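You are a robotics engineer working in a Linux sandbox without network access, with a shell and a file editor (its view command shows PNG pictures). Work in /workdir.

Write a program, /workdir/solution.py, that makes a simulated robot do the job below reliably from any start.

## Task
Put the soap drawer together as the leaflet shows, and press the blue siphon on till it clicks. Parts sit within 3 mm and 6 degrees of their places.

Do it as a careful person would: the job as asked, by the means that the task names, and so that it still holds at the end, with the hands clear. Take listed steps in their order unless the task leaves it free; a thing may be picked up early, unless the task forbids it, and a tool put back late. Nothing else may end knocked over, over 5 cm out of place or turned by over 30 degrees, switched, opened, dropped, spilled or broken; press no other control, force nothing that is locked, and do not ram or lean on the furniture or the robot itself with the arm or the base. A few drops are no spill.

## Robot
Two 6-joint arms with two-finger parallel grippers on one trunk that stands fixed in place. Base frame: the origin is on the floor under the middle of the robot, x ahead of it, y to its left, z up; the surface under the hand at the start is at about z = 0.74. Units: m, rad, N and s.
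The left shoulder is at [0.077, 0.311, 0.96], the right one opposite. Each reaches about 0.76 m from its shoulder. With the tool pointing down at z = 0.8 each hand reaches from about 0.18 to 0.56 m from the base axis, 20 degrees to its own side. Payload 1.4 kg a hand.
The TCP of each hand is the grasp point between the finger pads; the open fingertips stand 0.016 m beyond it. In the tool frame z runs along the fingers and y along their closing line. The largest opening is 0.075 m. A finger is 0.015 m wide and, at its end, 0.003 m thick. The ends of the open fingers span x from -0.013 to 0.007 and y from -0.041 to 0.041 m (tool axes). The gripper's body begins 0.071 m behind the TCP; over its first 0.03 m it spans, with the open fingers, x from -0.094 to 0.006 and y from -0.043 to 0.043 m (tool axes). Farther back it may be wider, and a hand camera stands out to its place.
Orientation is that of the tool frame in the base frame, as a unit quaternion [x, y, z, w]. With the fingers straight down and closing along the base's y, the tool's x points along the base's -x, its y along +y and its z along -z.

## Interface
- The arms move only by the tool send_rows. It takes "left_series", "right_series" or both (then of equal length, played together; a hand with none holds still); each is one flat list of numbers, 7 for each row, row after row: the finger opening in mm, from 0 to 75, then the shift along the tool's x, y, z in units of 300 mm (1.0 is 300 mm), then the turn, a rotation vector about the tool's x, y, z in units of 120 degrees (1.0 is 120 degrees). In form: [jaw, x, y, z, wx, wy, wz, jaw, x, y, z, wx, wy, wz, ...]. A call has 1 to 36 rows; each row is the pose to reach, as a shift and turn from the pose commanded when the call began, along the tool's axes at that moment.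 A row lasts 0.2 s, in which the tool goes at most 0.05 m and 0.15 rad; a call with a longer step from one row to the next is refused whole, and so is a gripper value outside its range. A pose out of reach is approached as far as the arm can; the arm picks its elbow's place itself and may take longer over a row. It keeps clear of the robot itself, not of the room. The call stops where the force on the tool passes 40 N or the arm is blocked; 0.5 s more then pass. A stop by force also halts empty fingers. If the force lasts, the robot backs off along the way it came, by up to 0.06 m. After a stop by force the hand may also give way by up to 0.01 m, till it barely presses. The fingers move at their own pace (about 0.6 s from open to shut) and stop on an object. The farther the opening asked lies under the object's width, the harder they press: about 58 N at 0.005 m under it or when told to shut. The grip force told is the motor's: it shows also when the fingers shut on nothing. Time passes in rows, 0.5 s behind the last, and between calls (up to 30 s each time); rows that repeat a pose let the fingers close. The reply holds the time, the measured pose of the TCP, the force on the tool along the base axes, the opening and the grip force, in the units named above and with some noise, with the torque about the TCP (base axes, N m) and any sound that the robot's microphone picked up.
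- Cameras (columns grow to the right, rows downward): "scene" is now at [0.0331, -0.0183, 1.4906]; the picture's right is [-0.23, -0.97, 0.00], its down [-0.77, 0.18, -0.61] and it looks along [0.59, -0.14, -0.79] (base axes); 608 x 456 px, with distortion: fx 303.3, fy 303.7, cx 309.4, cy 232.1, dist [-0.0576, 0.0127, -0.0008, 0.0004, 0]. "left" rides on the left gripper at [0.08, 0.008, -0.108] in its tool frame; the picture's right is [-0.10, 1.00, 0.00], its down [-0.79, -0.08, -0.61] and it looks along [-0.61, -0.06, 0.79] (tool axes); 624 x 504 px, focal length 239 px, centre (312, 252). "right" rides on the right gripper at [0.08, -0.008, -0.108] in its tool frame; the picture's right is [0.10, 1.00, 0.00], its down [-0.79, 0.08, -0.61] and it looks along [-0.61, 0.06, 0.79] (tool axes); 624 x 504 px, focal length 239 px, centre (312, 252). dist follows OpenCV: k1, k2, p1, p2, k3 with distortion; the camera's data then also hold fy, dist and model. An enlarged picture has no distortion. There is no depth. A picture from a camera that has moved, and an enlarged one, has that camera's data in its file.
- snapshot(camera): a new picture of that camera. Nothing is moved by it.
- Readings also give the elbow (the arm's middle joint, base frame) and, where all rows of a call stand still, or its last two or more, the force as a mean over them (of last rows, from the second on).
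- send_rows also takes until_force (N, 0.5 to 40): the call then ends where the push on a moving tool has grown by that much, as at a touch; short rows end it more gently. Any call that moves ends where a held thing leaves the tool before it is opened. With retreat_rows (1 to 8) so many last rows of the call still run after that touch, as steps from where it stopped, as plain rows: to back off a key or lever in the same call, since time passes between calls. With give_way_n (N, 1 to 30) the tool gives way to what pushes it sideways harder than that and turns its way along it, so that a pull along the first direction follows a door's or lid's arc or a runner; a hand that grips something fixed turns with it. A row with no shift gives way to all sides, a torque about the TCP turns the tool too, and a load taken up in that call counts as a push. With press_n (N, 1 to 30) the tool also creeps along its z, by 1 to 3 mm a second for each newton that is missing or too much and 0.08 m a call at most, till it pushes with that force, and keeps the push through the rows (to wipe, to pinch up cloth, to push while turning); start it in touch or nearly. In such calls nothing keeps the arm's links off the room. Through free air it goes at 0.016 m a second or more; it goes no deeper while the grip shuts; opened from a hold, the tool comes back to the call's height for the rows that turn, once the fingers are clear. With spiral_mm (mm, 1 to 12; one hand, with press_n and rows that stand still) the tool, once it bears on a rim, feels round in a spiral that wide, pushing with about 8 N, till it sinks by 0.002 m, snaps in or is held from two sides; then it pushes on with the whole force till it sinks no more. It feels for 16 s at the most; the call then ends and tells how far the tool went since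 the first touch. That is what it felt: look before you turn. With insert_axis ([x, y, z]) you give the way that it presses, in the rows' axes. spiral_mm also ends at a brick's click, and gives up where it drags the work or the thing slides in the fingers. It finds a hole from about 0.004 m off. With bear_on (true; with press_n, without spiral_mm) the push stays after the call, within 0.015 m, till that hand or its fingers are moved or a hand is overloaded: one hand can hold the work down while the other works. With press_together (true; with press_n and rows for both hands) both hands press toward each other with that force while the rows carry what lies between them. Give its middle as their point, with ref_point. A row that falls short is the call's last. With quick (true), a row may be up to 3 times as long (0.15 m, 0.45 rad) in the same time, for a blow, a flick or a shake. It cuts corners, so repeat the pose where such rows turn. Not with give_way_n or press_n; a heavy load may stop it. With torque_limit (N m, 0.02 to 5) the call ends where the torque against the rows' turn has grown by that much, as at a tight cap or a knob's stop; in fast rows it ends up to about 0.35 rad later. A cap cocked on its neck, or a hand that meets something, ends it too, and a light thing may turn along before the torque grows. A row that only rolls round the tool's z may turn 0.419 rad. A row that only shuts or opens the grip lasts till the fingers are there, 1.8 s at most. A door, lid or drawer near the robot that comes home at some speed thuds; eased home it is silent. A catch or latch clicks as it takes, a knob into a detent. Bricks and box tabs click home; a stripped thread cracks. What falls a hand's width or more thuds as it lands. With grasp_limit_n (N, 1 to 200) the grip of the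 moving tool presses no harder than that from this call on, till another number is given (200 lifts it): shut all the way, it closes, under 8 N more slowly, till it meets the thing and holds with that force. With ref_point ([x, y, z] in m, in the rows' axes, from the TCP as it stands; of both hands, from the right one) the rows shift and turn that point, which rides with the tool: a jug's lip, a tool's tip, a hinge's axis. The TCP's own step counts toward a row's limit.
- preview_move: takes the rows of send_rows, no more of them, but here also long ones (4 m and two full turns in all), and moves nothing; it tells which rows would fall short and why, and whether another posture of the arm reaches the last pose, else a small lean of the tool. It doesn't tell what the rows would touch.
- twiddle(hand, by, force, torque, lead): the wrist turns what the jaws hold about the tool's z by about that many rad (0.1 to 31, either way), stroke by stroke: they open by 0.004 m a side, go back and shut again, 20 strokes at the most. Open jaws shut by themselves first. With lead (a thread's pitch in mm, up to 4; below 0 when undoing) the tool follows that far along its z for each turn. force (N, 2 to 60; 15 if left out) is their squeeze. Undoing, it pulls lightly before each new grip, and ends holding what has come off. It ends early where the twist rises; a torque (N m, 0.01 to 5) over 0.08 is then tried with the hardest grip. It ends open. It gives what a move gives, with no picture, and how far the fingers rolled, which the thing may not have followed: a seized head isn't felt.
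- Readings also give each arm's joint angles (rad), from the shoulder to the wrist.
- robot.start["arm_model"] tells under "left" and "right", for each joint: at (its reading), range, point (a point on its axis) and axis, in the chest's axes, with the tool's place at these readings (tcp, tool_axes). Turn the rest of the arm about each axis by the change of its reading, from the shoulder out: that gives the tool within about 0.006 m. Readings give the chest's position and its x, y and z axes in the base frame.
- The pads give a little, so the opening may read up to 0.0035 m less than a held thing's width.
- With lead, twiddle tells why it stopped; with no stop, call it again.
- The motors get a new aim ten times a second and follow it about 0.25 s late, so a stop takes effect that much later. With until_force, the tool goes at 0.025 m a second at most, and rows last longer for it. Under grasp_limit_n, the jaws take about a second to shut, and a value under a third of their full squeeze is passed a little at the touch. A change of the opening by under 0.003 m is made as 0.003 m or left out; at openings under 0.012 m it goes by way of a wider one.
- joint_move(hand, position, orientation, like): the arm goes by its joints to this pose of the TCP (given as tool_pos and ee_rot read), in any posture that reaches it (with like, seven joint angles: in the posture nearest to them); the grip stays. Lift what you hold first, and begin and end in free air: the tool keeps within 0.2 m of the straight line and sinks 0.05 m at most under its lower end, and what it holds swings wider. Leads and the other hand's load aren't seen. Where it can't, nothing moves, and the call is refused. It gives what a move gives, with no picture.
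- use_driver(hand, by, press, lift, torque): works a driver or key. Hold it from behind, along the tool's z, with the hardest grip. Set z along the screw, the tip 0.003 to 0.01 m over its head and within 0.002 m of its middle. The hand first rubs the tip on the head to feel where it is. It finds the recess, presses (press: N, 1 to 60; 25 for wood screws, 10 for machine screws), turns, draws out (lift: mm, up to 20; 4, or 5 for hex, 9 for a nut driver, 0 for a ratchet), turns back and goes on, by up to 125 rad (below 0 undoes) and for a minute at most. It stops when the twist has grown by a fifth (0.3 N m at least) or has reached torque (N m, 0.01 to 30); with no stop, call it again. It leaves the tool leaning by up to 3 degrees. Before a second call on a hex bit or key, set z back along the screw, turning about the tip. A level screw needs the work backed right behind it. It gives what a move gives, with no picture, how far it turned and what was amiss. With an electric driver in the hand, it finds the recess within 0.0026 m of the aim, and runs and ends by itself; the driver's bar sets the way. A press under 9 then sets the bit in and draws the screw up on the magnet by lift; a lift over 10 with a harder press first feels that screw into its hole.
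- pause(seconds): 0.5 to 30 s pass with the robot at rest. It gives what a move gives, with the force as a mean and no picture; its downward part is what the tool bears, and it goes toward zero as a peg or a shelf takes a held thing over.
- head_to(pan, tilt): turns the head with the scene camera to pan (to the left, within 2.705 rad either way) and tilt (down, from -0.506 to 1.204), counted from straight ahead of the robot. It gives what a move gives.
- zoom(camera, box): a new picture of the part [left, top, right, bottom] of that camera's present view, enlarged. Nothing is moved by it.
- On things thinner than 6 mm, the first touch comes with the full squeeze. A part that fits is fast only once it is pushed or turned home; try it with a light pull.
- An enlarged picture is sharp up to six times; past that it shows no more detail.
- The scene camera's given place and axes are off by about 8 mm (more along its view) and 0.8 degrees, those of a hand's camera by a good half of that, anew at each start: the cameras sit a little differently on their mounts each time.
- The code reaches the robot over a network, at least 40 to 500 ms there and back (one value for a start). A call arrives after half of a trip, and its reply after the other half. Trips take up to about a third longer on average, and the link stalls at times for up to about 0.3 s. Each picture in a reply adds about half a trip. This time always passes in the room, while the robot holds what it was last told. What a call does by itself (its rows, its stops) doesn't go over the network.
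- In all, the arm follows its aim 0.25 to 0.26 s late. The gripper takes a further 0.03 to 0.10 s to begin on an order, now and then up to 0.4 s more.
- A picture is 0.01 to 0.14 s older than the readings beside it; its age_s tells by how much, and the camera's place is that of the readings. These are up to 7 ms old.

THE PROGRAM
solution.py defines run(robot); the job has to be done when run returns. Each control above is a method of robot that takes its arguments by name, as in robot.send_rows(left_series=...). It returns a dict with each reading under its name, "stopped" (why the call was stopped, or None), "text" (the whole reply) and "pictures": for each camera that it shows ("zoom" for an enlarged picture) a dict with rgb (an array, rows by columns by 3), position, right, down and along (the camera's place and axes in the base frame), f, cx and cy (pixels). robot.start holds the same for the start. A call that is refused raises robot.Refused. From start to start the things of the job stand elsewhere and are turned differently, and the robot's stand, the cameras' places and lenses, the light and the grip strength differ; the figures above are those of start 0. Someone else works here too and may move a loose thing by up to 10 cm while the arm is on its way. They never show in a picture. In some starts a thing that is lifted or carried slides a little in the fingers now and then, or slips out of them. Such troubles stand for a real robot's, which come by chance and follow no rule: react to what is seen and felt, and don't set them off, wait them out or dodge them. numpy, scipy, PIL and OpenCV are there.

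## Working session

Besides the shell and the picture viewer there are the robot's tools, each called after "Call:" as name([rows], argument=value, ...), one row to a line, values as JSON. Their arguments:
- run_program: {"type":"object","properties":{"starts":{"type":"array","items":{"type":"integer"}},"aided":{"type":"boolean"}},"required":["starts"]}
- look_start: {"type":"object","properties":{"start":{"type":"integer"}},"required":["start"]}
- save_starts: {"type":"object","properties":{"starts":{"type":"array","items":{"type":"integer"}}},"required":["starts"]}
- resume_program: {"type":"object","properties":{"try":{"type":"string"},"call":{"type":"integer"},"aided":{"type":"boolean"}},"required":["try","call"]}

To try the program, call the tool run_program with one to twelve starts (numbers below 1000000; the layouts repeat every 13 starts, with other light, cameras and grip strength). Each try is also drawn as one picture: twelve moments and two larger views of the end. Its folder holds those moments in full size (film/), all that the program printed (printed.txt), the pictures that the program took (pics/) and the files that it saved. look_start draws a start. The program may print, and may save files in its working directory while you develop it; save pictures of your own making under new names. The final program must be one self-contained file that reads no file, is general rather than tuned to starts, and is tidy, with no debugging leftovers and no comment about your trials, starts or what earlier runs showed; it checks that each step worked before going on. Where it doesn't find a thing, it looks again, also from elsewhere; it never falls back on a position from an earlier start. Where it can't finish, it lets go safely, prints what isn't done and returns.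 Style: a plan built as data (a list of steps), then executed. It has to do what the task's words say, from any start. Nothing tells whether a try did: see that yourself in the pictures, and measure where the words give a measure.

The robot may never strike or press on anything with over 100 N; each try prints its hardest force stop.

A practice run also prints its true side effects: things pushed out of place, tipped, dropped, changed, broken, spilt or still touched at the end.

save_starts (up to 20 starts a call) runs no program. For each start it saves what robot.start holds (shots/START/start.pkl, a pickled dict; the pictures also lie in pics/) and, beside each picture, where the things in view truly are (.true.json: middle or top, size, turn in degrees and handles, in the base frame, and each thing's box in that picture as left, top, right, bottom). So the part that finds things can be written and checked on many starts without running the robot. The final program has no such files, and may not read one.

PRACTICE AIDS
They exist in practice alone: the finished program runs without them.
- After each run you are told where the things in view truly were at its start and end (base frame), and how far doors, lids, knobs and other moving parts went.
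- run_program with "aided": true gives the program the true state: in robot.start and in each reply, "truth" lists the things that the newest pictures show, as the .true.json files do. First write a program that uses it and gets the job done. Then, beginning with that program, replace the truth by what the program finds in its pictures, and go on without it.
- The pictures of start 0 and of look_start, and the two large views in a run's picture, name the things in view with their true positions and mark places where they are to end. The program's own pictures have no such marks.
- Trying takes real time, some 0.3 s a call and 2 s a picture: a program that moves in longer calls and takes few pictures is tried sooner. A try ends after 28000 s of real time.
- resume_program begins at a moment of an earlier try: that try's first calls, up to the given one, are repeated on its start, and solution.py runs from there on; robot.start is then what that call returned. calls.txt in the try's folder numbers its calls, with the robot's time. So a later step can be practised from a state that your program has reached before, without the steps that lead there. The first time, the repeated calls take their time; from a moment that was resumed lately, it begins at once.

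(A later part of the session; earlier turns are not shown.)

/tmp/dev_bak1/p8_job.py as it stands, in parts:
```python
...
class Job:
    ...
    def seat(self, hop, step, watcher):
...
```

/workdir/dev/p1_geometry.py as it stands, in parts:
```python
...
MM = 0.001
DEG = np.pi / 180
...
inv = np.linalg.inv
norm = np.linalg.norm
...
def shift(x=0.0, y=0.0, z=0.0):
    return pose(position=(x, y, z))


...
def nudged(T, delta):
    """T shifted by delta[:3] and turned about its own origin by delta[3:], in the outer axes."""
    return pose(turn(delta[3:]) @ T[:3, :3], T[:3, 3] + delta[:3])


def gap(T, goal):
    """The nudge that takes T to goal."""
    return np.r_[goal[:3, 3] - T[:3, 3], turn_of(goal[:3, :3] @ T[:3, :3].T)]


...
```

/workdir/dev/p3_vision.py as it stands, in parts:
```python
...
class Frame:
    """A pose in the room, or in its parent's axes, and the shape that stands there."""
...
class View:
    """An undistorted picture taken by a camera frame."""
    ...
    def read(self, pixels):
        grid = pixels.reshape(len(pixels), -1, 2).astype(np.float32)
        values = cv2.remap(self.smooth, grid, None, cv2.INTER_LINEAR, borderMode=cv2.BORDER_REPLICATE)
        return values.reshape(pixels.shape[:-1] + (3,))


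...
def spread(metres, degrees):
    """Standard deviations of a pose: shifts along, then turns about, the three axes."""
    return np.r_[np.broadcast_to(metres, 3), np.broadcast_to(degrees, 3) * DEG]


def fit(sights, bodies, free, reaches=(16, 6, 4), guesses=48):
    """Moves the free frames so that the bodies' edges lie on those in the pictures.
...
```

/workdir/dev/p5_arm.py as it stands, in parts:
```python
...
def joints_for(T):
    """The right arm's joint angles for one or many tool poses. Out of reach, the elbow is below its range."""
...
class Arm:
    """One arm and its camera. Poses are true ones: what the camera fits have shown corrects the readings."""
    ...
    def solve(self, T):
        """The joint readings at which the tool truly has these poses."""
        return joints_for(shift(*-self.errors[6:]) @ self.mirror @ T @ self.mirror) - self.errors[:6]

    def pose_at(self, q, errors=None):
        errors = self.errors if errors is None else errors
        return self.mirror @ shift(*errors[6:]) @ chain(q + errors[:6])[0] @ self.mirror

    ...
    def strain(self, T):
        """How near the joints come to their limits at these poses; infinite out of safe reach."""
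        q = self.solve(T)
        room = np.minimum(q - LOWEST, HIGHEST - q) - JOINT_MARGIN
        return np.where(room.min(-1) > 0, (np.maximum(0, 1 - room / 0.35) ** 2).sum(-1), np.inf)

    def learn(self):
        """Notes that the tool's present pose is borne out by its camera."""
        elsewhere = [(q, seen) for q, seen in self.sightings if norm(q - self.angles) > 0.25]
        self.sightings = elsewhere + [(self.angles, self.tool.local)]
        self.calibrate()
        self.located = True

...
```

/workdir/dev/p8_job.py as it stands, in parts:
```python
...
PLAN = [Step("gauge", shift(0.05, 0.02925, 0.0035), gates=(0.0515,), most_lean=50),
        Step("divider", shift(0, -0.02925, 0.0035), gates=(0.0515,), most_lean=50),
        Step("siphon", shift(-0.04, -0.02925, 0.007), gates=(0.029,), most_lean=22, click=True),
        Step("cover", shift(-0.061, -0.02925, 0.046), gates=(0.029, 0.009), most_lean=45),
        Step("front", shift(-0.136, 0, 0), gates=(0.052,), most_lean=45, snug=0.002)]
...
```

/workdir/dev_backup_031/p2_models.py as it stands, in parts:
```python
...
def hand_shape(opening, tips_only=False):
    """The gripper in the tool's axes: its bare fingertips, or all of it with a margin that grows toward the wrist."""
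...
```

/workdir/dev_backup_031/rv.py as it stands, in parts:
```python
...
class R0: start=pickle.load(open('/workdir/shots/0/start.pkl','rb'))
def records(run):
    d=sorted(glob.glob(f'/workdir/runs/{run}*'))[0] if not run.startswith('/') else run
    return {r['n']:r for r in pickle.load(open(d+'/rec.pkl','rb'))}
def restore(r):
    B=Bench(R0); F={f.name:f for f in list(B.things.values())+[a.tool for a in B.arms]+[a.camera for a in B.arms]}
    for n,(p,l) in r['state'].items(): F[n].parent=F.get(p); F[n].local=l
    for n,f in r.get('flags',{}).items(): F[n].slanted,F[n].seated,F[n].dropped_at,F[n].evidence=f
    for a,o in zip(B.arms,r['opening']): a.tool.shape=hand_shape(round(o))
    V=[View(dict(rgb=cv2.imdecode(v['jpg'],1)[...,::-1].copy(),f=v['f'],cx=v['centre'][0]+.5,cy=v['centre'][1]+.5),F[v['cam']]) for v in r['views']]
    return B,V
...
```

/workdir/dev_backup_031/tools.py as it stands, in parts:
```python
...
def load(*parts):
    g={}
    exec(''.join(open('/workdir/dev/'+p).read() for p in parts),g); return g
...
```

Call:
run_program(starts=[137,138,139,140,141,142,143,144,145,146,147,148])

```text
start 137: the program ran to its end; ended at 466 s after 329 calls; force stops 0; side effects: none; picture: runs/032_start137/film.png
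truly, at the start (base frame, m): soap drawer tray middle [0.606, -0.003, 0.767], turned -127.0 degrees; liquid gauge middle [0.406, -0.197, 0.785], turned -63.0 degrees; drawer divider middle [0.433, -0.251, 0.785], turned -63.0 degrees; softener cover middle [0.357, 0.236, 0.752], turned 39.0 degrees; drawer front middle [0.432, 0.088, 0.779], turned 168.0 degrees; siphon middle [0.585, -0.313, 0.749], turned 166.0 degrees; slotted block middle [0.418, -0.223, 0.753], turned -63.0 degrees
truly, at the end (base frame, m): soap drawer tray middle [0.37, -0.002, 0.767], turned -120.0 degrees; liquid gauge middle [0.368, -0.063, 0.781], turned -120.0 degrees; drawer divider middle [0.343, 0.009, 0.781], turned -120.0 degrees; softener cover middle [0.374, 0.063, 0.798], turned -120.0 degrees; drawer front middle [0.434, 0.108, 0.78], turned -121.0 degrees; siphon middle [0.363, 0.044, 0.781], turned -60.0 degrees; slotted block middle [0.418, -0.223, 0.753], turned -63.0 degrees
gauge: it slipped out of the left hand

start 138: the program ran to its end; ended at 436 s after 329 calls; force stops 0; side effects: none; picture: runs/032_start138/film.png
truly, at the start (base frame, m): soap drawer tray middle [0.49, 0.127, 0.767], turned -86.0 degrees; liquid gauge middle [0.457, -0.083, 0.785], turned -92.0 degrees; drawer divider middle [0.455, -0.143, 0.785], turned -92.0 degrees; softener cover middle [0.333, 0.365, 0.752], turned 157.0 degrees; drawer front middle [0.624, 0.036, 0.779], turned 19.0 degrees; siphon middle [0.318, 0.124, 0.749], turned 133.0 degrees; slotted block middle [0.456, -0.112, 0.753], turned -92.0 degrees
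truly, at the end (base frame, m): soap drawer tray middle [0.491, 0.127, 0.767], turned -86.0 degrees; liquid gauge middle [0.525, 0.075, 0.781], turned -86.0 degrees; drawer divider middle [0.463, 0.121, 0.781], turned -86.0 degrees; softener cover middle [0.457, 0.181, 0.798], turned -85.0 degrees; drawer front middle [0.481, 0.254, 0.78], turned -86.0 degrees; siphon middle [0.459, 0.16, 0.781], turned -146.0 degrees
siphon: the siphon is not where it was

start 139: the program ran to its end; ended at 373 s after 297 calls; force stops 0; side effects: none; picture: runs/032_start139/film.png
truly, at the start (base frame, m): soap drawer tray middle [0.42, -0.024, 0.767], turned -131.0 degrees; liquid gauge middle [0.447, -0.244, 0.785], turned -52.0 degrees; drawer divider middle [0.485, -0.291, 0.785], turned -52.0 degrees; softener cover middle [0.422, 0.175, 0.752], turned 174.0 degrees; drawer front middle [0.631, 0.287, 0.779], turned 94.0 degrees; siphon middle [0.681, -0.123, 0.749], turned 157.0 degrees; slotted block middle [0.465, -0.266, 0.753], turned -52.0 degrees
truly, at the end (base frame, m): soap drawer tray middle [0.421, -0.025, 0.767], turned -131.0 degrees; liquid gauge middle [0.408, -0.085, 0.781], turned -131.0 degrees; drawer divider middle [0.397, -0.009, 0.781], turned 49.0 degrees; softener cover middle [0.436, 0.038, 0.798], turned -131.0 degrees; drawer front middle [0.504, 0.071, 0.78], turned -131.0 degrees; siphon middle [0.422, 0.021, 0.781], turned -71.0 degrees; slotted block middle [0.465, -0.267, 0.753], turned -51.0 degrees

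start 140: the program ran to its end; ended at 502 s after 374 calls; force stops 0; side effects: none; picture: runs/032_start140/film.png
truly, at the start (base frame, m): soap drawer tray middle [0.599, -0.033, 0.767], turned 68.0 degrees; liquid gauge middle [0.422, -0.277, 0.785], turned -112.0 degrees; drawer divider middle [0.4, -0.333, 0.785], turned -112.0 degrees; softener cover middle [0.411, -0.003, 0.752], turned -61.0 degrees; drawer front middle [0.543, 0.212, 0.779], turned 53.0 degrees; siphon middle [0.649, -0.245, 0.749], turned -23.0 degrees; slotted block middle [0.412, -0.303, 0.753], turned -112.0 degrees
truly, at the end (base frame, m): soap drawer tray middle [0.406, -0.041, 0.767], turned 32.0 degrees; liquid gauge middle [0.437, 0.012, 0.781], turned -148.0 degrees; drawer divider middle [0.425, -0.064, 0.781], turned -148.0 degrees; softener cover middle [0.374, -0.096, 0.798], turned 32.0 degrees; drawer front middle [0.298, -0.108, 0.78], turned 32.0 degrees; siphon middle [0.391, -0.085, 0.781], turned -145.0 degrees; slotted block middle [0.411, -0.304, 0.753], turned -112.0 degrees
gauge: the tray is not where it was

start 141: the program ran to its end; ended at 417 s after 323 calls; force stops 0; side effects: none; picture: runs/032_start141/film.png
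truly, at the start (base frame, m): soap drawer tray middle [0.633, 0.101, 0.767], turned -78.0 degrees; liquid gauge middle [0.53, -0.188, 0.785], turned -117.0 degrees; drawer divider middle [0.502, -0.242, 0.785], turned -117.0 degrees; softener cover middle [0.47, 0.247, 0.752], turned -127.0 degrees; drawer front middle [0.433, 0.083, 0.779], turned -59.0 degrees; siphon middle [0.431, -0.047, 0.749], turned 179.0 degrees; slotted block middle [0.517, -0.214, 0.753], turned -117.0 degrees
truly, at the end (base frame, m): soap drawer tray middle [0.445, 0.004, 0.767], turned -104.0 degrees; liquid gauge middle [0.46, -0.055, 0.781], turned -104.0 degrees; drawer divider middle [0.416, 0.007, 0.781], turned -104.0 degrees; softener cover middle [0.43, 0.066, 0.798], turned -104.0 degrees; drawer front middle [0.474, 0.128, 0.78], turned -104.0 degrees; siphon middle [0.425, 0.046, 0.781], turned 151.0 degrees; slotted block middle [0.517, -0.214, 0.753], turned -117.0 degrees

start 142: the program ran to its end; ended at 331 s after 303 calls; force stops 0; side effects: none; picture: runs/032_start142/film.png
truly, at the start (base frame, m): soap drawer tray middle [0.439, 0.01, 0.767], turned 43.0 degrees; liquid gauge middle [0.452, -0.221, 0.785], turned -54.0 degrees; drawer divider middle [0.488, -0.27, 0.785], turned -54.0 degrees; softener cover middle [0.258, 0.237, 0.752], turned -127.0 degrees; drawer front middle [0.574, 0.31, 0.779], turned 101.0 degrees; siphon middle [0.409, -0.366, 0.749], turned -26.0 degrees; slotted block middle [0.469, -0.244, 0.753], turned -54.0 degrees
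truly, at the end (base frame, m): soap drawer tray middle [0.401, -0.032, 0.767], turned 30.0 degrees; liquid gauge middle [0.418, 0.018, 0.812], turned -150.0 degrees; drawer divider middle [0.488, -0.27, 0.785], turned -54.0 degrees; softener cover middle [0.258, 0.237, 0.752], turned -127.0 degrees; drawer front middle [0.574, 0.31, 0.779], turned 101.0 degrees; siphon middle [0.409, -0.366, 0.749], turned -26.0 degrees; slotted block middle [0.469, -0.245, 0.753], turned -54.0 degrees
gauge: the right arm cannot reach
gauge: the right arm cannot reach
gauge: the right arm cannot reach
gauge: the right arm cannot reach
gauge: the right arm cannot reach
gauge: the right arm cannot reach
gauge: the right arm cannot reach
gauge: the right arm cannot reach
gauge: the right arm cannot reach
gauge: the right arm cannot reach
gauge: the right arm cannot reach
the gauge would not go in
not done: the gauge is not in its place
not done: the divider is not in its place
not done: the siphon is not in its place
not done: the cover is not in its place
not done: the front is not in its place

start 143: the program ran to its end; ended at 528 s after 432 calls; force stops 0; side effects: none; picture: runs/032_start143/film.png
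truly, at the start (base frame, m): soap drawer tray middle [0.547, 0.024, 0.767], turned 6.0 degrees; liquid gauge middle [0.497, -0.138, 0.785], turned -105.0 degrees; drawer divider middle [0.482, -0.197, 0.785], turned -105.0 degrees; softener cover middle [0.56, 0.213, 0.752], turned -48.0 degrees; drawer front middle [0.448, 0.189, 0.779], turned 1.0 degrees; siphon middle [0.371, -0.315, 0.749], turned 98.0 degrees
truly, at the end (base frame, m): soap drawer tray middle [0.403, 0.003, 0.767], turned 0.0 degrees; liquid gauge middle [0.457, 0.033, 0.781], turned 0.0 degrees; drawer divider middle [0.407, -0.026, 0.781], turned 0.0 degrees; softener cover middle [0.346, -0.026, 0.798], turned 0.0 degrees; drawer front middle [0.276, 0.003, 0.78], turned 0.0 degrees; siphon middle [0.367, -0.026, 0.781], turned 104.0 degrees; slotted block middle [0.49, -0.167, 0.753], turned -105.0 degrees
siphon: it slipped out of the right hand

start 144: the program ran to its end; ended at 505 s after 395 calls; force stops 0; side effects: none; picture: runs/032_start144/film.png
truly, at the start (base frame, m): soap drawer tray middle [0.482, -0.038, 0.767], turned 158.0 degrees; liquid gauge middle [0.535, -0.213, 0.785], turned -113.0 degrees; softener cover middle [0.488, 0.288, 0.752], turned 137.0 degrees; drawer front middle [0.725, 0.198, 0.779], turned 4.0 degrees; siphon middle [0.631, 0.125, 0.749], turned 93.0 degrees; slotted block middle [0.524, -0.24, 0.753], turned -113.0 degrees
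truly, at the end (base frame, m): soap drawer tray middle [0.371, 0.004, 0.767], turned -120.0 degrees; liquid gauge middle [0.37, -0.057, 0.781], turned -120.0 degrees; drawer divider middle [0.344, 0.016, 0.781], turned -120.0 degrees; softener cover middle [0.375, 0.069, 0.798], turned -120.0 degrees; drawer front middle [0.434, 0.115, 0.78], turned -120.0 degrees; siphon middle [0.364, 0.05, 0.781], turned 102.0 degrees; slotted block middle [0.525, -0.238, 0.753], turned -114.0 degrees
siphon: the siphon is the other way round
siphon: the siphon is the other way round
front: the front is not where it was

start 145: the program ran to its end; ended at 466 s after 360 calls; force stops 0; side effects: none; picture: runs/032_start145/film.png
truly, at the start (base frame, m): soap drawer tray middle [0.471, -0.019, 0.767], turned -168.0 degrees; liquid gauge middle [0.499, -0.246, 0.785], turned -108.0 degrees; drawer divider middle [0.481, -0.303, 0.785], turned -108.0 degrees; softener cover middle [0.508, 0.193, 0.752], turned 99.0 degrees; drawer front middle [0.638, 0.162, 0.779], turned -133.0 degrees; siphon middle [0.635, -0.165, 0.749], turned 35.0 degrees; slotted block middle [0.49, -0.273, 0.753], turned -108.0 degrees
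truly, at the end (base frame, m): soap drawer tray middle [0.406, -0.034, 0.767], turned -135.0 degrees; liquid gauge middle [0.389, -0.093, 0.781], turned -135.0 degrees; drawer divider middle [0.383, -0.016, 0.781], turned -135.0 degrees; softener cover middle [0.426, 0.027, 0.798], turned -135.0 degrees; drawer front middle [0.496, 0.056, 0.78], turned -134.0 degrees; siphon middle [0.411, 0.012, 0.781], turned 123.0 degrees; slotted block middle [0.49, -0.273, 0.753], turned -109.0 degrees
siphon: the siphon is not where it was

start 146: the program ran to its end; ended at 375 s after 318 calls; force stops 0; side effects: none; picture: runs/032_start146/film.png
truly, at the start (base frame, m): soap drawer tray middle [0.388, -0.025, 0.767], turned 2.0 degrees; liquid gauge middle [0.558, -0.199, 0.785], turned -56.0 degrees; drawer divider middle [0.591, -0.249, 0.785], turned -56.0 degrees; softener cover middle [0.477, 0.161, 0.752], turned -1.0 degrees; drawer front middle [0.53, 0.313, 0.779], turned 64.0 degrees; siphon middle [0.494, -0.344, 0.749], turned -136.0 degrees
truly, at the end (base frame, m): soap drawer tray middle [0.391, -0.027, 0.767], turned 1.0 degrees; liquid gauge middle [0.445, 0.005, 0.781], turned 1.0 degrees; drawer divider middle [0.396, -0.055, 0.781], turned -179.0 degrees; softener cover middle [0.336, -0.057, 0.798], turned 1.0 degrees; drawer front middle [0.264, -0.029, 0.78], turned 1.0 degrees; siphon middle [0.356, -0.057, 0.781], turned -178.0 degrees; slotted block middle [0.574, -0.224, 0.753], turned -57.0 degrees
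divider: it slipped out of the right hand

start 147: the program ran to its end; ended at 536 s after 407 calls; force stops 0; side effects: none; picture: runs/032_start147/film.png
truly, at the start (base frame, m): soap drawer tray middle [0.55, 0.09, 0.767], turned -132.0 degrees; liquid gauge middle [0.445, -0.133, 0.785], turned -65.0 degrees; drawer divider middle [0.471, -0.187, 0.785], turned -65.0 degrees; softener cover middle [0.34, 0.254, 0.752], turned 148.0 degrees; drawer front middle [0.58, 0.353, 0.779], turned 90.0 degrees; siphon middle [0.287, 0.061, 0.749], turned -56.0 degrees; slotted block middle [0.458, -0.159, 0.753], turned -65.0 degrees
truly, at the end (base frame, m): soap drawer tray middle [0.373, 0.009, 0.767], turned -121.0 degrees; liquid gauge middle [0.37, -0.052, 0.781], turned -121.0 degrees; drawer divider middle [0.346, 0.021, 0.781], turned -122.0 degrees; softener cover middle [0.378, 0.073, 0.798], turned -121.0 degrees; drawer front middle [0.439, 0.118, 0.78], turned -121.0 degrees; siphon middle [0.367, 0.055, 0.781], turned 47.0 degrees; slotted block middle [0.458, -0.159, 0.753], turned -65.0 degrees
siphon: the siphon is the other way round

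start 148: the program ran to its end; ended at 589 s after 379 calls; force stops 0; side effects: none; picture: runs/032_start148/film.png
truly, at the start (base frame, m): soap drawer tray middle [0.644, 0.073, 0.767], turned -116.0 degrees; liquid gauge middle [0.548, -0.144, 0.785], turned -103.0 degrees; drawer divider middle [0.535, -0.203, 0.785], turned -103.0 degrees; softener cover middle [0.493, 0.388, 0.752], turned -12.0 degrees; drawer front middle [0.452, 0.232, 0.779], turned 22.0 degrees; siphon middle [0.404, -0.129, 0.749], turned 0.0 degrees
truly, at the end (base frame, m): soap drawer tray middle [0.404, 0.034, 0.767], turned -46.0 degrees; liquid gauge middle [0.462, 0.015, 0.781], turned -46.0 degrees; drawer divider middle [0.386, 0.011, 0.781], turned -46.0 degrees; softener cover middle [0.344, 0.054, 0.798], turned -46.0 degrees; drawer front middle [0.315, 0.126, 0.78], turned -46.0 degrees; siphon middle [0.358, 0.039, 0.781], turned -87.0 degrees
```

```bash
cd /workdir/runs/032_start142; grep -v '^  table' log.txt | cut -c1-170 | sed -n '1,75p'
```

```text
   send c1 l n2 jaw40.0 read-cmd[-0.1 -0.1 0.0 0.0 0.0 0.0] F[-0.7 -0.1 -0.3]
   send c3 l n2 jaw75.0 read-cmd[-0.1 -0.1 0.0 0.0 0.0 0.0] F[ 0.3 -0.2  0.3]
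fingers left True [-0.5 0.5 -2.0 -0.4 0.0 0.3]
   send c5 r n2 jaw40.0 read-cmd[-0.2 -0.2 0.0 0.0 0.0 0.0] F[1.1 0.2 0.1]
   send c7 r n2 jaw75.0 read-cmd[-0.2 -0.3 0.0 0.0 0.0 0.0] F[-0.1  0.8  0.2]
fingers right False [0.0 0.0 0.0 0.0 0.0 0.0]
STEP gauge
  search tray [439,13,767] up[-0.0,0.0,1.0] 
  search tray [395,-1,768] up[-0.0,0.0,1.0] 
  anchor [442.7   4. ] [array([ 1.2, -0.8,  0.1, -0.6,  0.3,  0.2, -1.6,  3.9, -2.7]), array([-0.7,  0.2, -0.4, -2.8,  0.9,  1.5,  1.6,  3.9, -4.5])]
  search block [472,-253,753] up[-0.0,0.0,1.0] 
  search cover [258,227,752] up[-0.0,-0.0,1.0] 
  search front [575,296,779] up[0.0,-0.0,1.0] 
  search siphon [413,-378,749] up[-1.0,0.0,0.0] 
drag c20 t9 
  look#2 c23 r tool[-6.2 3.4 -0.5 -0.3 0.2 -0.3] tr0.75/623 bl0.75/127
close_on c23 t9 tray/left lean 0>0 w3 from [443.   4. 740.] to [405. -40. 740.]
  look#3 c26 l tool[4.1 2.7 -2.4 -0.3 0.1 0.5] tr0.78/640 bl0.41/20 co0.89/186
  look#4 c28 l tool[-0.2 -0.2 0.0 0.1 -0.1 -0.0] tr0.82/320
  look#5 c30 l tool[-0.0 0.1 -0.2 0.2 0.1 0.0] tr0.79/294
   send c31 l n2 jaw2.7 read-cmd[-0.9 -0.2 -1.7 0.1 -0.1 -0.2] F[-1.9  1.3 -0.2]
   send c32 l n8 jaw2.7 read-cmd[0.7 -0.2 0.6 -0.2 -0.1 0.3] F[ 1.2 -0.2  2.9]
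   send c33 l n2 jaw16.7 read-cmd[-0.3 0.5 -0.5 -0.2 -0.0 0.3] F[ 0.1 -1.2  1. ]
  look#7 c45 l tool[-1.2 -2.8 0.9 0.3 -0.3 0.2] tr0.68/640 bl0.56/246 fr0.47/38
close_on c45 t52 gauge/right lean 2>0 w3 tray from [ 455. -230.  748.] to [434.  11. 744.]
  look#8 c48 r tool[-1.8 -2.6 -5.0 -0.3 -0.6 0.1] tr0.76/320 bl0.72/514 ga0.81/244
  look#9 c50 r tool[0.0 0.1 -0.2 -0.0 -0.0 0.0] bl0.82/320 ga0.80/208
  look#10 c52 r tool[0.1 0.0 0.5 -0.0 0.0 0.0] bl0.76/320 ga0.78/211
  look#11 c54 r tool[-0.0 0.0 0.1 -0.2 -0.0 -0.0] bl0.76/320 ga0.77/212
   send c55 r n2 jaw1.9 read-cmd[-0.6 0.7 0.0 0.5 0.2 0.0] F[-0.7  0.4  0.5]
  look#12 c57 r tool[-0.3 0.2 -1.0 0.2 -0.0 0.1] bl0.81/320 ga0.72/140 di0.39/12 slid[-2.6 -0.9 5.0 -0.7 -0.3 -0.1]
thread c57 t71 
  look#13 c62 r tool[-1.4 -23.9 -1.4 -0.9 -0.5 0.1] tr0.86/796 bl0.72/387 ga0.63/318 slid[-0.2 -0.4 -0.2 0.4 -0.3 0.0] seat[-13.2 -21.2 74.7 -1.0 0.3 0.5]
RECOVER the right arm cannot reach
  search front False 
  search front [567,293,779] up[0.0,0.0,1.0] 
  look#16 c72 l tool[0.0 0.4 1.0 -0.0 0.1 -0.0] tr0.81/320 bl0.69/245
thread c72 t78 
  look#17 c74 r tool[0.3 -0.3 -0.6 -0.2 -0.1 0.1] tr0.86/422 bl0.73/346 ga0.66/281 slid[0.0 -0.1 -0.3 0.1 0.0 0.1] seat[-13.2 -20.8 74.3 -1.3 0.4 0.4]
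RECOVER the right arm cannot reach
  search front False 
  search front False 
  search front False 
  search front False 
  search front False 
  search front False 
  search front False 
  look#25 c105 l tool[-0.5 -0.2 1.4 0.2 -0.1 -0.2] tr0.68/640 bl0.65/312 ga0.66/120
thread c105 t78 
  look#26 c107 r tool[-0.9 1.9 -0.9 -0.2 0.0 0.1] tr0.85/399 bl0.72/348 ga0.65/282 slid[0.6 -0.1 0.1 -0.1 -0.6 0.1] seat[-13.5 -20.3 73.9 -1.5 0.6 0.3]
RECOVER the right arm cannot reach
  search front False 
  search front False 
  search front False 
  search front False 
  search front False 
  search front False 
  search front False 
  look#34 c138 l tool[-0.0 -0.2 1.1 0.3 0.0 -0.2] tr0.67/640 bl0.65/308 ga0.63/119
thread c138 t78 
  look#35 c140 r tool[0.2 -0.1 -0.3 -0.1 0.0 -0.1] tr0.86/409 bl0.73/347 ga0.65/284 slid[0.1 -0.1 -0.2 0.1 -0.0 0.1] seat[-13.8 -20.0 73.8 -1.5 0.7 0.2]
RECOVER the right arm cannot reach
  search front False 
  search front [567,294,779] up[0.0,-0.0,1.0] 
  look#38 c150 l tool[0.0 0.3 0.5 0.0 -0.0 0.0] tr0.82/320 bl0.69/243
thread c150 t78 
  look#39 c152 r tool[0.3 -0.6 -0.0 0.0 -0.0 0.1] tr0.86/436 bl0.73/347 ga0.66/284 slid[0.2 0.0 -0.2 0.1 -0.2 0.1] seat[-13.9 -19.9 74.1 -1.6 0.6 0.1]
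RECOVER the right arm cannot reach
  search front False 
  search front False 
  search front False 
  search front False 
  search front False 
  search front False 
  search front False 
```

```bash
cd /workdir/dev; cat rv.py | head -30; cat > t41.py <<'E'
import pickle,runpy,numpy as np
np.set_printoptions(precision=2,suppress=True,linewidth=200)
src=''.join(open(f).read() for f in sorted(__import__('glob').glob('/workdir/dev/p[1-8]_*.py'))); exec(src)
rec=pickle.load(open('/workdir/runs/032_start142/rec.pkl','rb'))
for r in rec[:18]:
    T=r['state']['right hand'][1]; R=r['read'][1]
    print(r['n'],r['tag'],'q',joints_for(R),'read',R[:3,3]*1000,'gap',gap(R,T)/np.r_[[MM]*3,[DEG]*3])
E
python t41.py; sed -n '60,64p' /workdir/runs/032_start142/calls.txt | cut -c1-200
```

```text
# viewer for rec.pkl:  rv.py RUN n[:k] n ... [-s scale] [-c cols] [-raw]
from tools import *
g=load(*sorted(p.split('/')[-1] for p in glob.glob('/workdir/dev/p[1-8]_*.py'))); globals().update(g)
class R0: start=pickle.load(open('/workdir/shots/0/start.pkl','rb'))
def records(run):
    d=sorted(glob.glob(f'/workdir/runs/{run}*'))[0] if not run.startswith('/') else run
    return {r['n']:r for r in pickle.load(open(d+'/rec.pkl','rb'))}
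def restore(r):
    B=Bench(R0); F={f.name:f for f in list(B.things.values())+[a.tool for a in B.arms]+[a.camera for a in B.arms]}
    for n,(p,l) in r['state'].items(): F[n].parent=F.get(p); F[n].local=l
    for n,f in r.get('flags',{}).items(): F[n].slanted,F[n].seated,F[n].dropped_at,F[n].evidence=f
    for a,o in zip(B.arms,r['opening']): a.tool.shape=hand_shape(round(o))
    V=[View(dict(rgb=cv2.imdecode(v['jpg'],1)[...,::-1].copy(),f=v['f'],cx=v['centre'][0]+.5,cy=v['centre'][1]+.5),F[v['cam']]) for v in r['views']]
    return B,V
if __name__=='__main__':
    a=sys.argv[1:]; opt={'-s':.8,'-c':3,'-g':.8}
    for k in list(opt):
        if k in a: i=a.index(k); opt[k]=float(a[i+1]); del a[i:i+2]
    raw='-raw' in a; a=[x for x in a if x!='-raw']; ims=[]
    for x in a:
        if '_' in x: R=records(x); continue
        n,_,k=x.partition(':'); B,V=restore(R[int(n)])
        for v in (V if not k else [V[int(k)]]):
            tips=[Frame('t',hand_shape(o,True),np.eye(4),arm.tool) for arm,o in zip(B.arms,R[int(n)]['opening'])]
            sel=[b for b in B.known if v.inside(v.pixels(place(b.T,b.shape.dots))).any()]
            im=overlay(g,v,[] if raw else sel,B.bodies,gamma=opt['-g'])
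            if not raw:
              for t in tips:
                for u in v.pixels(place(t.T,t.shape.dots)): cv2.circle(im,tuple(int(c) for c in np.clip(u,-9e3,9e3)),1,(255,255,0),-1)
            cv2.putText(im,x,(5,20),0,.7,(255,255,0),2); ims.append(im)
1 table q [ 0.07 -0.14  1.39  1.45  1.33 -0.47] read [ 321.6 -260.3 1122.4] gap [14.56  0.49 -0.4   0.04 -2.78 -2.47]
2 look q [ 0.15 -0.32  1.73  1.39  1.13 -0.81] read [ 270.7 -227.2 1073.3] gap [ 8.54  4.72 -1.47 -0.3  -2.26 -2.5 ]
3 look q [ 0.15 -0.32  1.73  1.39  1.13 -0.81] read [ 270.7 -227.2 1073.3] gap [ 8.54  4.72 -1.47 -0.3  -2.26 -2.5 ]
4 look q [ 0.15 -0.32  1.73  1.39  1.13 -0.81] read [ 270.7 -227.2 1073.3] gap [ 8.54  4.72 -1.47 -0.3  -2.26 -2.5 ]
5 look q [ 0.15 -0.32  1.73  1.39  1.13 -0.81] read [ 270.7 -227.2 1073.3] gap [ 8.54  4.72 -1.47 -0.3  -2.26 -2.5 ]
6 table q [ 0.05 -0.17  1.48  1.43  1.27 -0.53] read [ 312.9 -260.5 1108.4] gap [13.92  1.74 -3.97  0.09 -2.79 -2.13]
7 look q [ 0.05 -0.17  1.48  1.43  1.27 -0.53] read [ 312.9 -260.5 1108.4] gap [13.87  1.59 -1.95 -0.06 -2.73 -2.14]
8 look q [ 0.19  0.73  1.22  1.27  1.51 -0.49] read [ 443.4 -236.5  886.3] gap [  9.44   1.43 -13.69  -0.83  -3.79  -1.96]
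9 look q [ 0.2   0.77  1.25  1.21  1.52 -0.47] read [ 445.3 -234.   861.9] gap [  9.2    1.6  -14.12  -0.86  -3.84  -1.92]
10 look q [ 0.2   0.8   1.31  1.1   1.52 -0.47] read [ 447.6 -234.2  831.2] gap [  8.99   1.54 -13.61  -0.89  -3.79  -1.93]
11 look q [ 0.19  0.8   1.32  1.1   1.52 -0.47] read [ 446.4 -235.5  830.7] gap [  8.99   1.56 -13.44  -1.05  -3.82  -1.93]
12 look q [ 0.19  0.77  1.26  1.19  1.5  -0.48] read [ 445.7 -234.   856.2] gap [  8.93   1.77 -14.51  -0.91  -3.83  -1.81]
13 look q [0.59 0.97 0.7  1.54 1.54 1.59] read [424.    4.5 906.1] gap [  8.74 -13.92 -14.53  -0.15  -3.93  -1.89]
14 table q [0.59 0.97 0.7  1.54 1.54 1.59] read [424.    4.5 906.1] gap [  8.74 -13.92 -14.53  -0.15  -3.93  -1.89]
15 table q [0.59 0.97 0.7  1.54 1.54 1.59] read [424.    4.5 906.1] gap [  8.74 -13.92 -14.53  -0.15  -3.93  -1.89]
16 look q [0.59 0.97 0.7  1.54 1.54 1.59] read [424.    4.5 906.1] gap [  8.74 -13.92 -14.53  -0.15  -3.93  -1.89]
17 look q [0.59 0.97 0.7  1.54 1.54 1.59] read [424.    4.5 906.1] gap [  9.   -14.26 -15.18  -0.3   -4.08  -1.8 ]
18 table q [0.59 0.97 0.7  1.54 1.54 1.59] read [424.    4.5 906.1] gap [  9.   -14.26 -15.18  -0.3   -4.08  -1.8 ]
60 78.2 s snapshot
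61 78.5 s zoom
62 78.7 s zoom
63 82.7 s send_rows
64 82.8 s zoom
```

```bash
cd /workdir/dev; cat > t41.py <<'E'
from rv import *
np.set_printoptions(precision=3,suppress=True,linewidth=200)
R=records('032_start142')
B,V=restore(R[13]); arm=B.arms[1]
class A(Arm):
    reading=None
arm.__class__=A
for n in (1,2,6,7,8,9,10,11,12,13):
    if n in (7,): continue
    arm.reading=R[n]['read'][1]; arm.tool.local=R[n]['state']['right hand'][1]; 
    if n==13: print('pred gap',gap(arm.pose_at(arm.angles),arm.tool.local)/np.r_[[MM]*3,[DEG]*3])
    arm.learn()
print(arm.errors/np.r_[[DEG]*6,[MM]*3],arm.residual/np.r_[[MM]*3,[DEG]*3])
th=B.things['gauge']; st=PLAN[0]
for al in th.alike:
  for h in (0,.03,.0555,.06,.0655,.0735):
    T=B.tray.T@shift(0,0,h)@st.seat@al@inv(th.local)
    if abs(arm.solve(T)[5]-1.59)<.5: print(h,arm.solve(T),arm.solve(nudged(T,-arm.residual)),arm.strain(T))
print(th.local, gap(np.eye(4),arm.camera.local))
E
python t41.py; grep -c . /workdir/runs/032_start142/log.txt; grep -h '^fingers' /workdir/runs/03[0-2]*/log.txt | awk '{print $3}' | sort | uniq -c; grep -l 'cannot reach' /workdir/runs/0[23]*/log.txt
```

```text
pred gap [ -1.43  -23.924  -1.409  -0.869  -0.48    0.086]
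[-0.795  1.081 -0.799 -3.146  1.244  1.22  -7.434  2.124 -6.158] [ -3.207 -16.578  -1.482  -0.661  -0.838   0.05 ]
0 [0.607 0.969 1.007 1.221 1.541 1.608] [0.625 1.048 0.853 1.3   1.523 1.627] 0.10072567708074028
0.03 [0.607 0.948 0.925 1.323 1.541 1.608] [0.625 1.04  0.751 1.411 1.523 1.627] 0.3858255923680982
0.0555 [0.607 0.945 0.83  1.421 1.541 1.608] [0.625 1.057 0.616 1.529 1.523 1.627] 0.9510349097810129
0.06 [0.607 0.947 0.81  1.44  1.541 1.608] [0.625 1.064 0.584 1.554 1.523 1.627] 1.0999108059120488
0.0655 [0.607 0.949 0.783 1.464 1.541 1.608] [0.625 1.076 0.538 1.587 1.523 1.627] inf
0.0735 [0.607 0.955 0.741 1.501 1.541 1.608] [0.625 1.104 0.451 1.646 1.523 1.627] inf
[[-0.001 -1.     0.008 -0.003]
 [-1.     0.001 -0.005 -0.001]
 [ 0.005 -0.008 -1.     0.073]
 [ 0.     0.     0.     1.   ]] [ 0.08  -0.008 -0.107 -0.533 -0.484  1.415]
170
      1 False
     59 True
/workdir/runs/024_start1/log.txt
/workdir/runs/028_start112/log.txt
/workdir/runs/029_start117/log.txt
/workdir/runs/032_start142/log.txt
```

```bash
cd /workdir/dev; python rv.py 032_start142 12 13 -s 0.8 -c 2; python -c "
import cv2; print(cv2.imread('/tmp/a.png').shape)"; ls /workdir/runs/032_start142/pics | head -8
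```

```text
(806, 998, 3)
000_left.json
000_left.png
000_right.json
000_right.png
000_scene.json
000_scene.png
002_zoom.json
002_zoom.png
```

View /tmp/a.png

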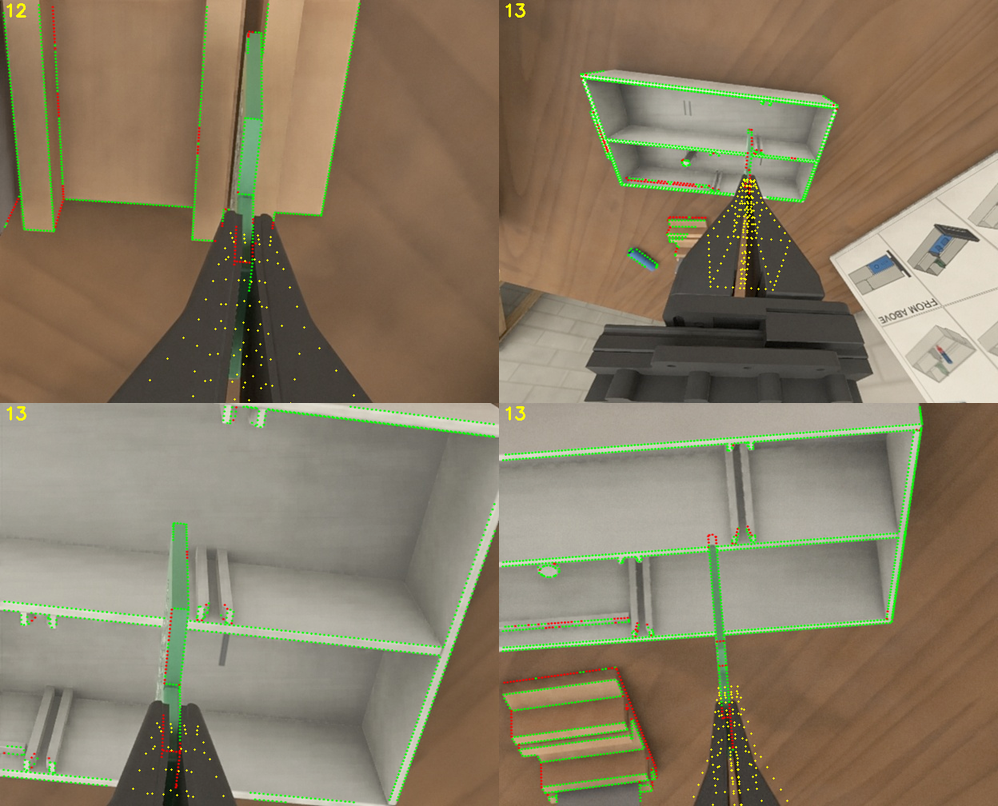

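```bash
cd /workdir/runs/032_start142/pics; ls | head -24 | tr '\n' ' '; python -c "
import cv2,numpy as np
ims=[cv2.imread(f'{n:03d}_zoom.png') for n in (4,6,8)]
cv2.imwrite('/tmp/a.png',cv2.resize(np.hstack(ims),None,fx=.6,fy=.6))"
```

```text
000_left.json 000_left.png 000_right.json 000_right.png 000_scene.json 000_scene.png 002_zoom.json 002_zoom.png 004_zoom.json 004_zoom.png 006_zoom.json 006_zoom.png 009_zoom.json 009_zoom.png 013_zoom.json 013_zoom.png 014_zoom.json 014_zoom.png 015_zoom.json 015_zoom.png 016_zoom.json 016_zoom.png 017_zoom.json 017_zoom.png [ WARN:0@0.033] global loadsave.cpp:275 findDecoder imread_('008_zoom.png'): can't open/read file: check file path/integrity
Traceback (most recent call last):
  File "<string>", line 4, in <module>
    cv2.imwrite('/tmp/a.png',cv2.resize(np.hstack(ims),None,fx=.6,fy=.6))
                                        ~~~~~~~~~^^^^^
ValueError: all the input arrays must have same number of dimensions, but the array at index 0 has 3 dimension(s) and the array at index 2 has 1 dimension(s)
```

View /tmp/a.png

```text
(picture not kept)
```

```bash
cd /workdir/runs/032_start142/pics; head -10 ../calls.txt | cut -c1-100; python -c "
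import cv2,numpy as np
ims=[cv2.imread(f'{n:03d}_zoom.png') for n in (4,6,9)]
cv2.imwrite('/tmp/a.png',cv2.resize(np.hstack(ims),None,fx=.6,fy=.6))"; cat 006_zoom.json | head -c 600
```

```text
1 1.3 s send_rows
2 1.4 s zoom
3 2.7 s send_rows
4 2.8 s zoom
5 4.1 s send_rows
6 4.2 s zoom
7 5.4 s send_rows
8 5.5 s zoom
9 8.7 s send_rows
10 10.9 s send_rows
{"position": [0.1835, -0.4614, 1.0961], "right": [-0.0908, 0.9959, -0.0087], "down": [0.7876, 0.0771, 0.6113], "along": [0.6095, 0.0487, -0.7913], "f": 828.7, "cx": 312.0, "cy": 250.3, "age_s": 0.047}
```

View /tmp/a.png

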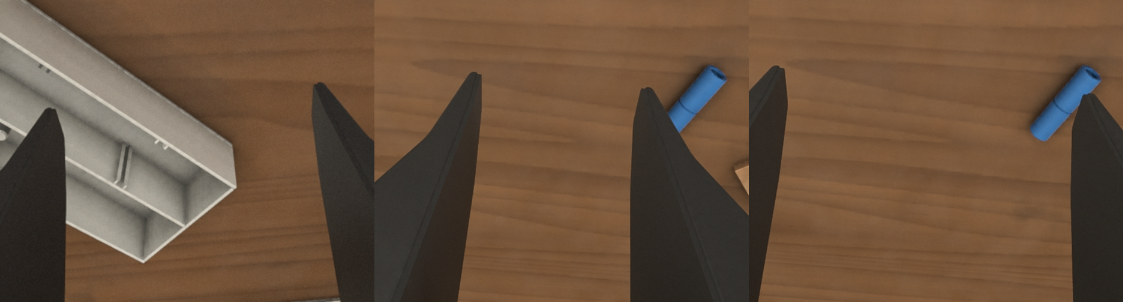

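```bash
cd /workdir/dev; cat > t42.py <<'E'
from rv import *
import json,os
np.set_printoptions(precision=1,suppress=True,linewidth=200)
def pic(p):
    d=json.load(open(p+'.json')); d['rgb']=cv2.imread(p+'.png')[...,::-1].copy(); return d
def old(arm,sights):
    for reaches in ((40, 12, 6), (6, 4)):
        for view, fingers in sights:
            looseness = spread(0.003, 0.05) if len(reaches) > 2 else spread(0.001, 0.1)
            agreement = fit([(view, fingers)], [fingers], {arm.camera: looseness}, reaches)[fingers][0]
    return agreement
def new(arm,sights):
    told,tries=arm.camera.local,[]
    for closer in (0,0.008,-0.008):
        arm.camera.local=told@shift(z=closer)
        for reaches,looseness in (((40,12,6),spread(0.003,0.05)),((6,4),spread(0.001,0.1))):
            marks=[fit([(view,fingers)],[fingers],{arm.camera:looseness},reaches)[fingers][0] for view,fingers in sights]
        tries.append((np.mean(marks),arm.camera.local))
    a,arm.camera.local=max(tries,key=lambda t:t[0]); return a
for d in sorted(glob.glob('/workdir/runs/03[012]_*')):
    z=sorted(glob.glob(d+'/pics/0[01]*_zoom.png'))[:4]; out=[]
    for k,side in enumerate(('left','right')):
        res=[]
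        for f in (old,new):
            arm=Arm(R0,side); told=arm.camera.local
            s=[(View(pic(p[:-4]),arm.camera),Frame('f',hand_shape(j,True),np.eye(4),arm.tool)) for p,j in zip(z[2*k:2*k+2],(40,75))]
            a=f(arm,s); res.append((a,gap(np.eye(4),inv(told)@arm.camera.local)/np.r_[[MM]*3,[DEG]*3]))
        if res[0][0]<.6 or norm(res[0][1]-res[1][1])>1.2 or abs(res[1][1][2])>8: print(os.path.basename(d),side,*[f'{a:.2f} {v}' for a,v in res])
        else: out.append(res[1][0])
E
time python t42.py
```

```text
031_start126 right 0.94 [-3.1 -2.6 11.2  0.  -0.   0.1] 0.95 [-3.1 -2.6 11.2  0.  -0.   0.1]
031_start128 left 0.93 [  0.2  -3.4 -10.    0.1   0.2   0.5] 0.86 [  0.2  -3.4 -10.    0.1   0.2   0.5]
031_start129 right 0.97 [ 1.4 -1.4  8.4  0.1  0.1  0.2] 0.95 [ 1.4 -1.4  8.4  0.1  0.1  0.2]
031_start132 left 0.96 [-1.9  2.2 -9.7  0.   0.1  0. ] 0.90 [-1.9  2.2 -9.7  0.   0.1  0. ]
031_start134 right 0.94 [-7.1  0.  -9.6 -0.1  0.1  0.2] 0.90 [-7.   0.  -9.6 -0.1  0.1  0.2]
032_start137 right 0.90 [-1.8  1.5 14.6 -0.  -0.  -0. ] 0.93 [-1.8  1.5 14.6 -0.  -0.  -0. ]
032_start142 right 0.35 [-3.   3.7  5.4 -0.  -0.  -0.1] 0.90 [ 0.5  1.4 18.9 -0.1  0.  -0. ]
032_start145 right 0.91 [-1.   4.9 11.9 -0.  -0.  -0.3] 0.92 [-1.1  4.9 11.9 -0.  -0.  -0.3]
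032_start147 right 0.96 [ -2.1   2.2 -10.6  -0.   -0.    0.1] 0.87 [ -2.1   2.2 -10.6  -0.   -0.    0.1]
real	0m24.397s
user	0m24.297s
sys	0m0.113s
```

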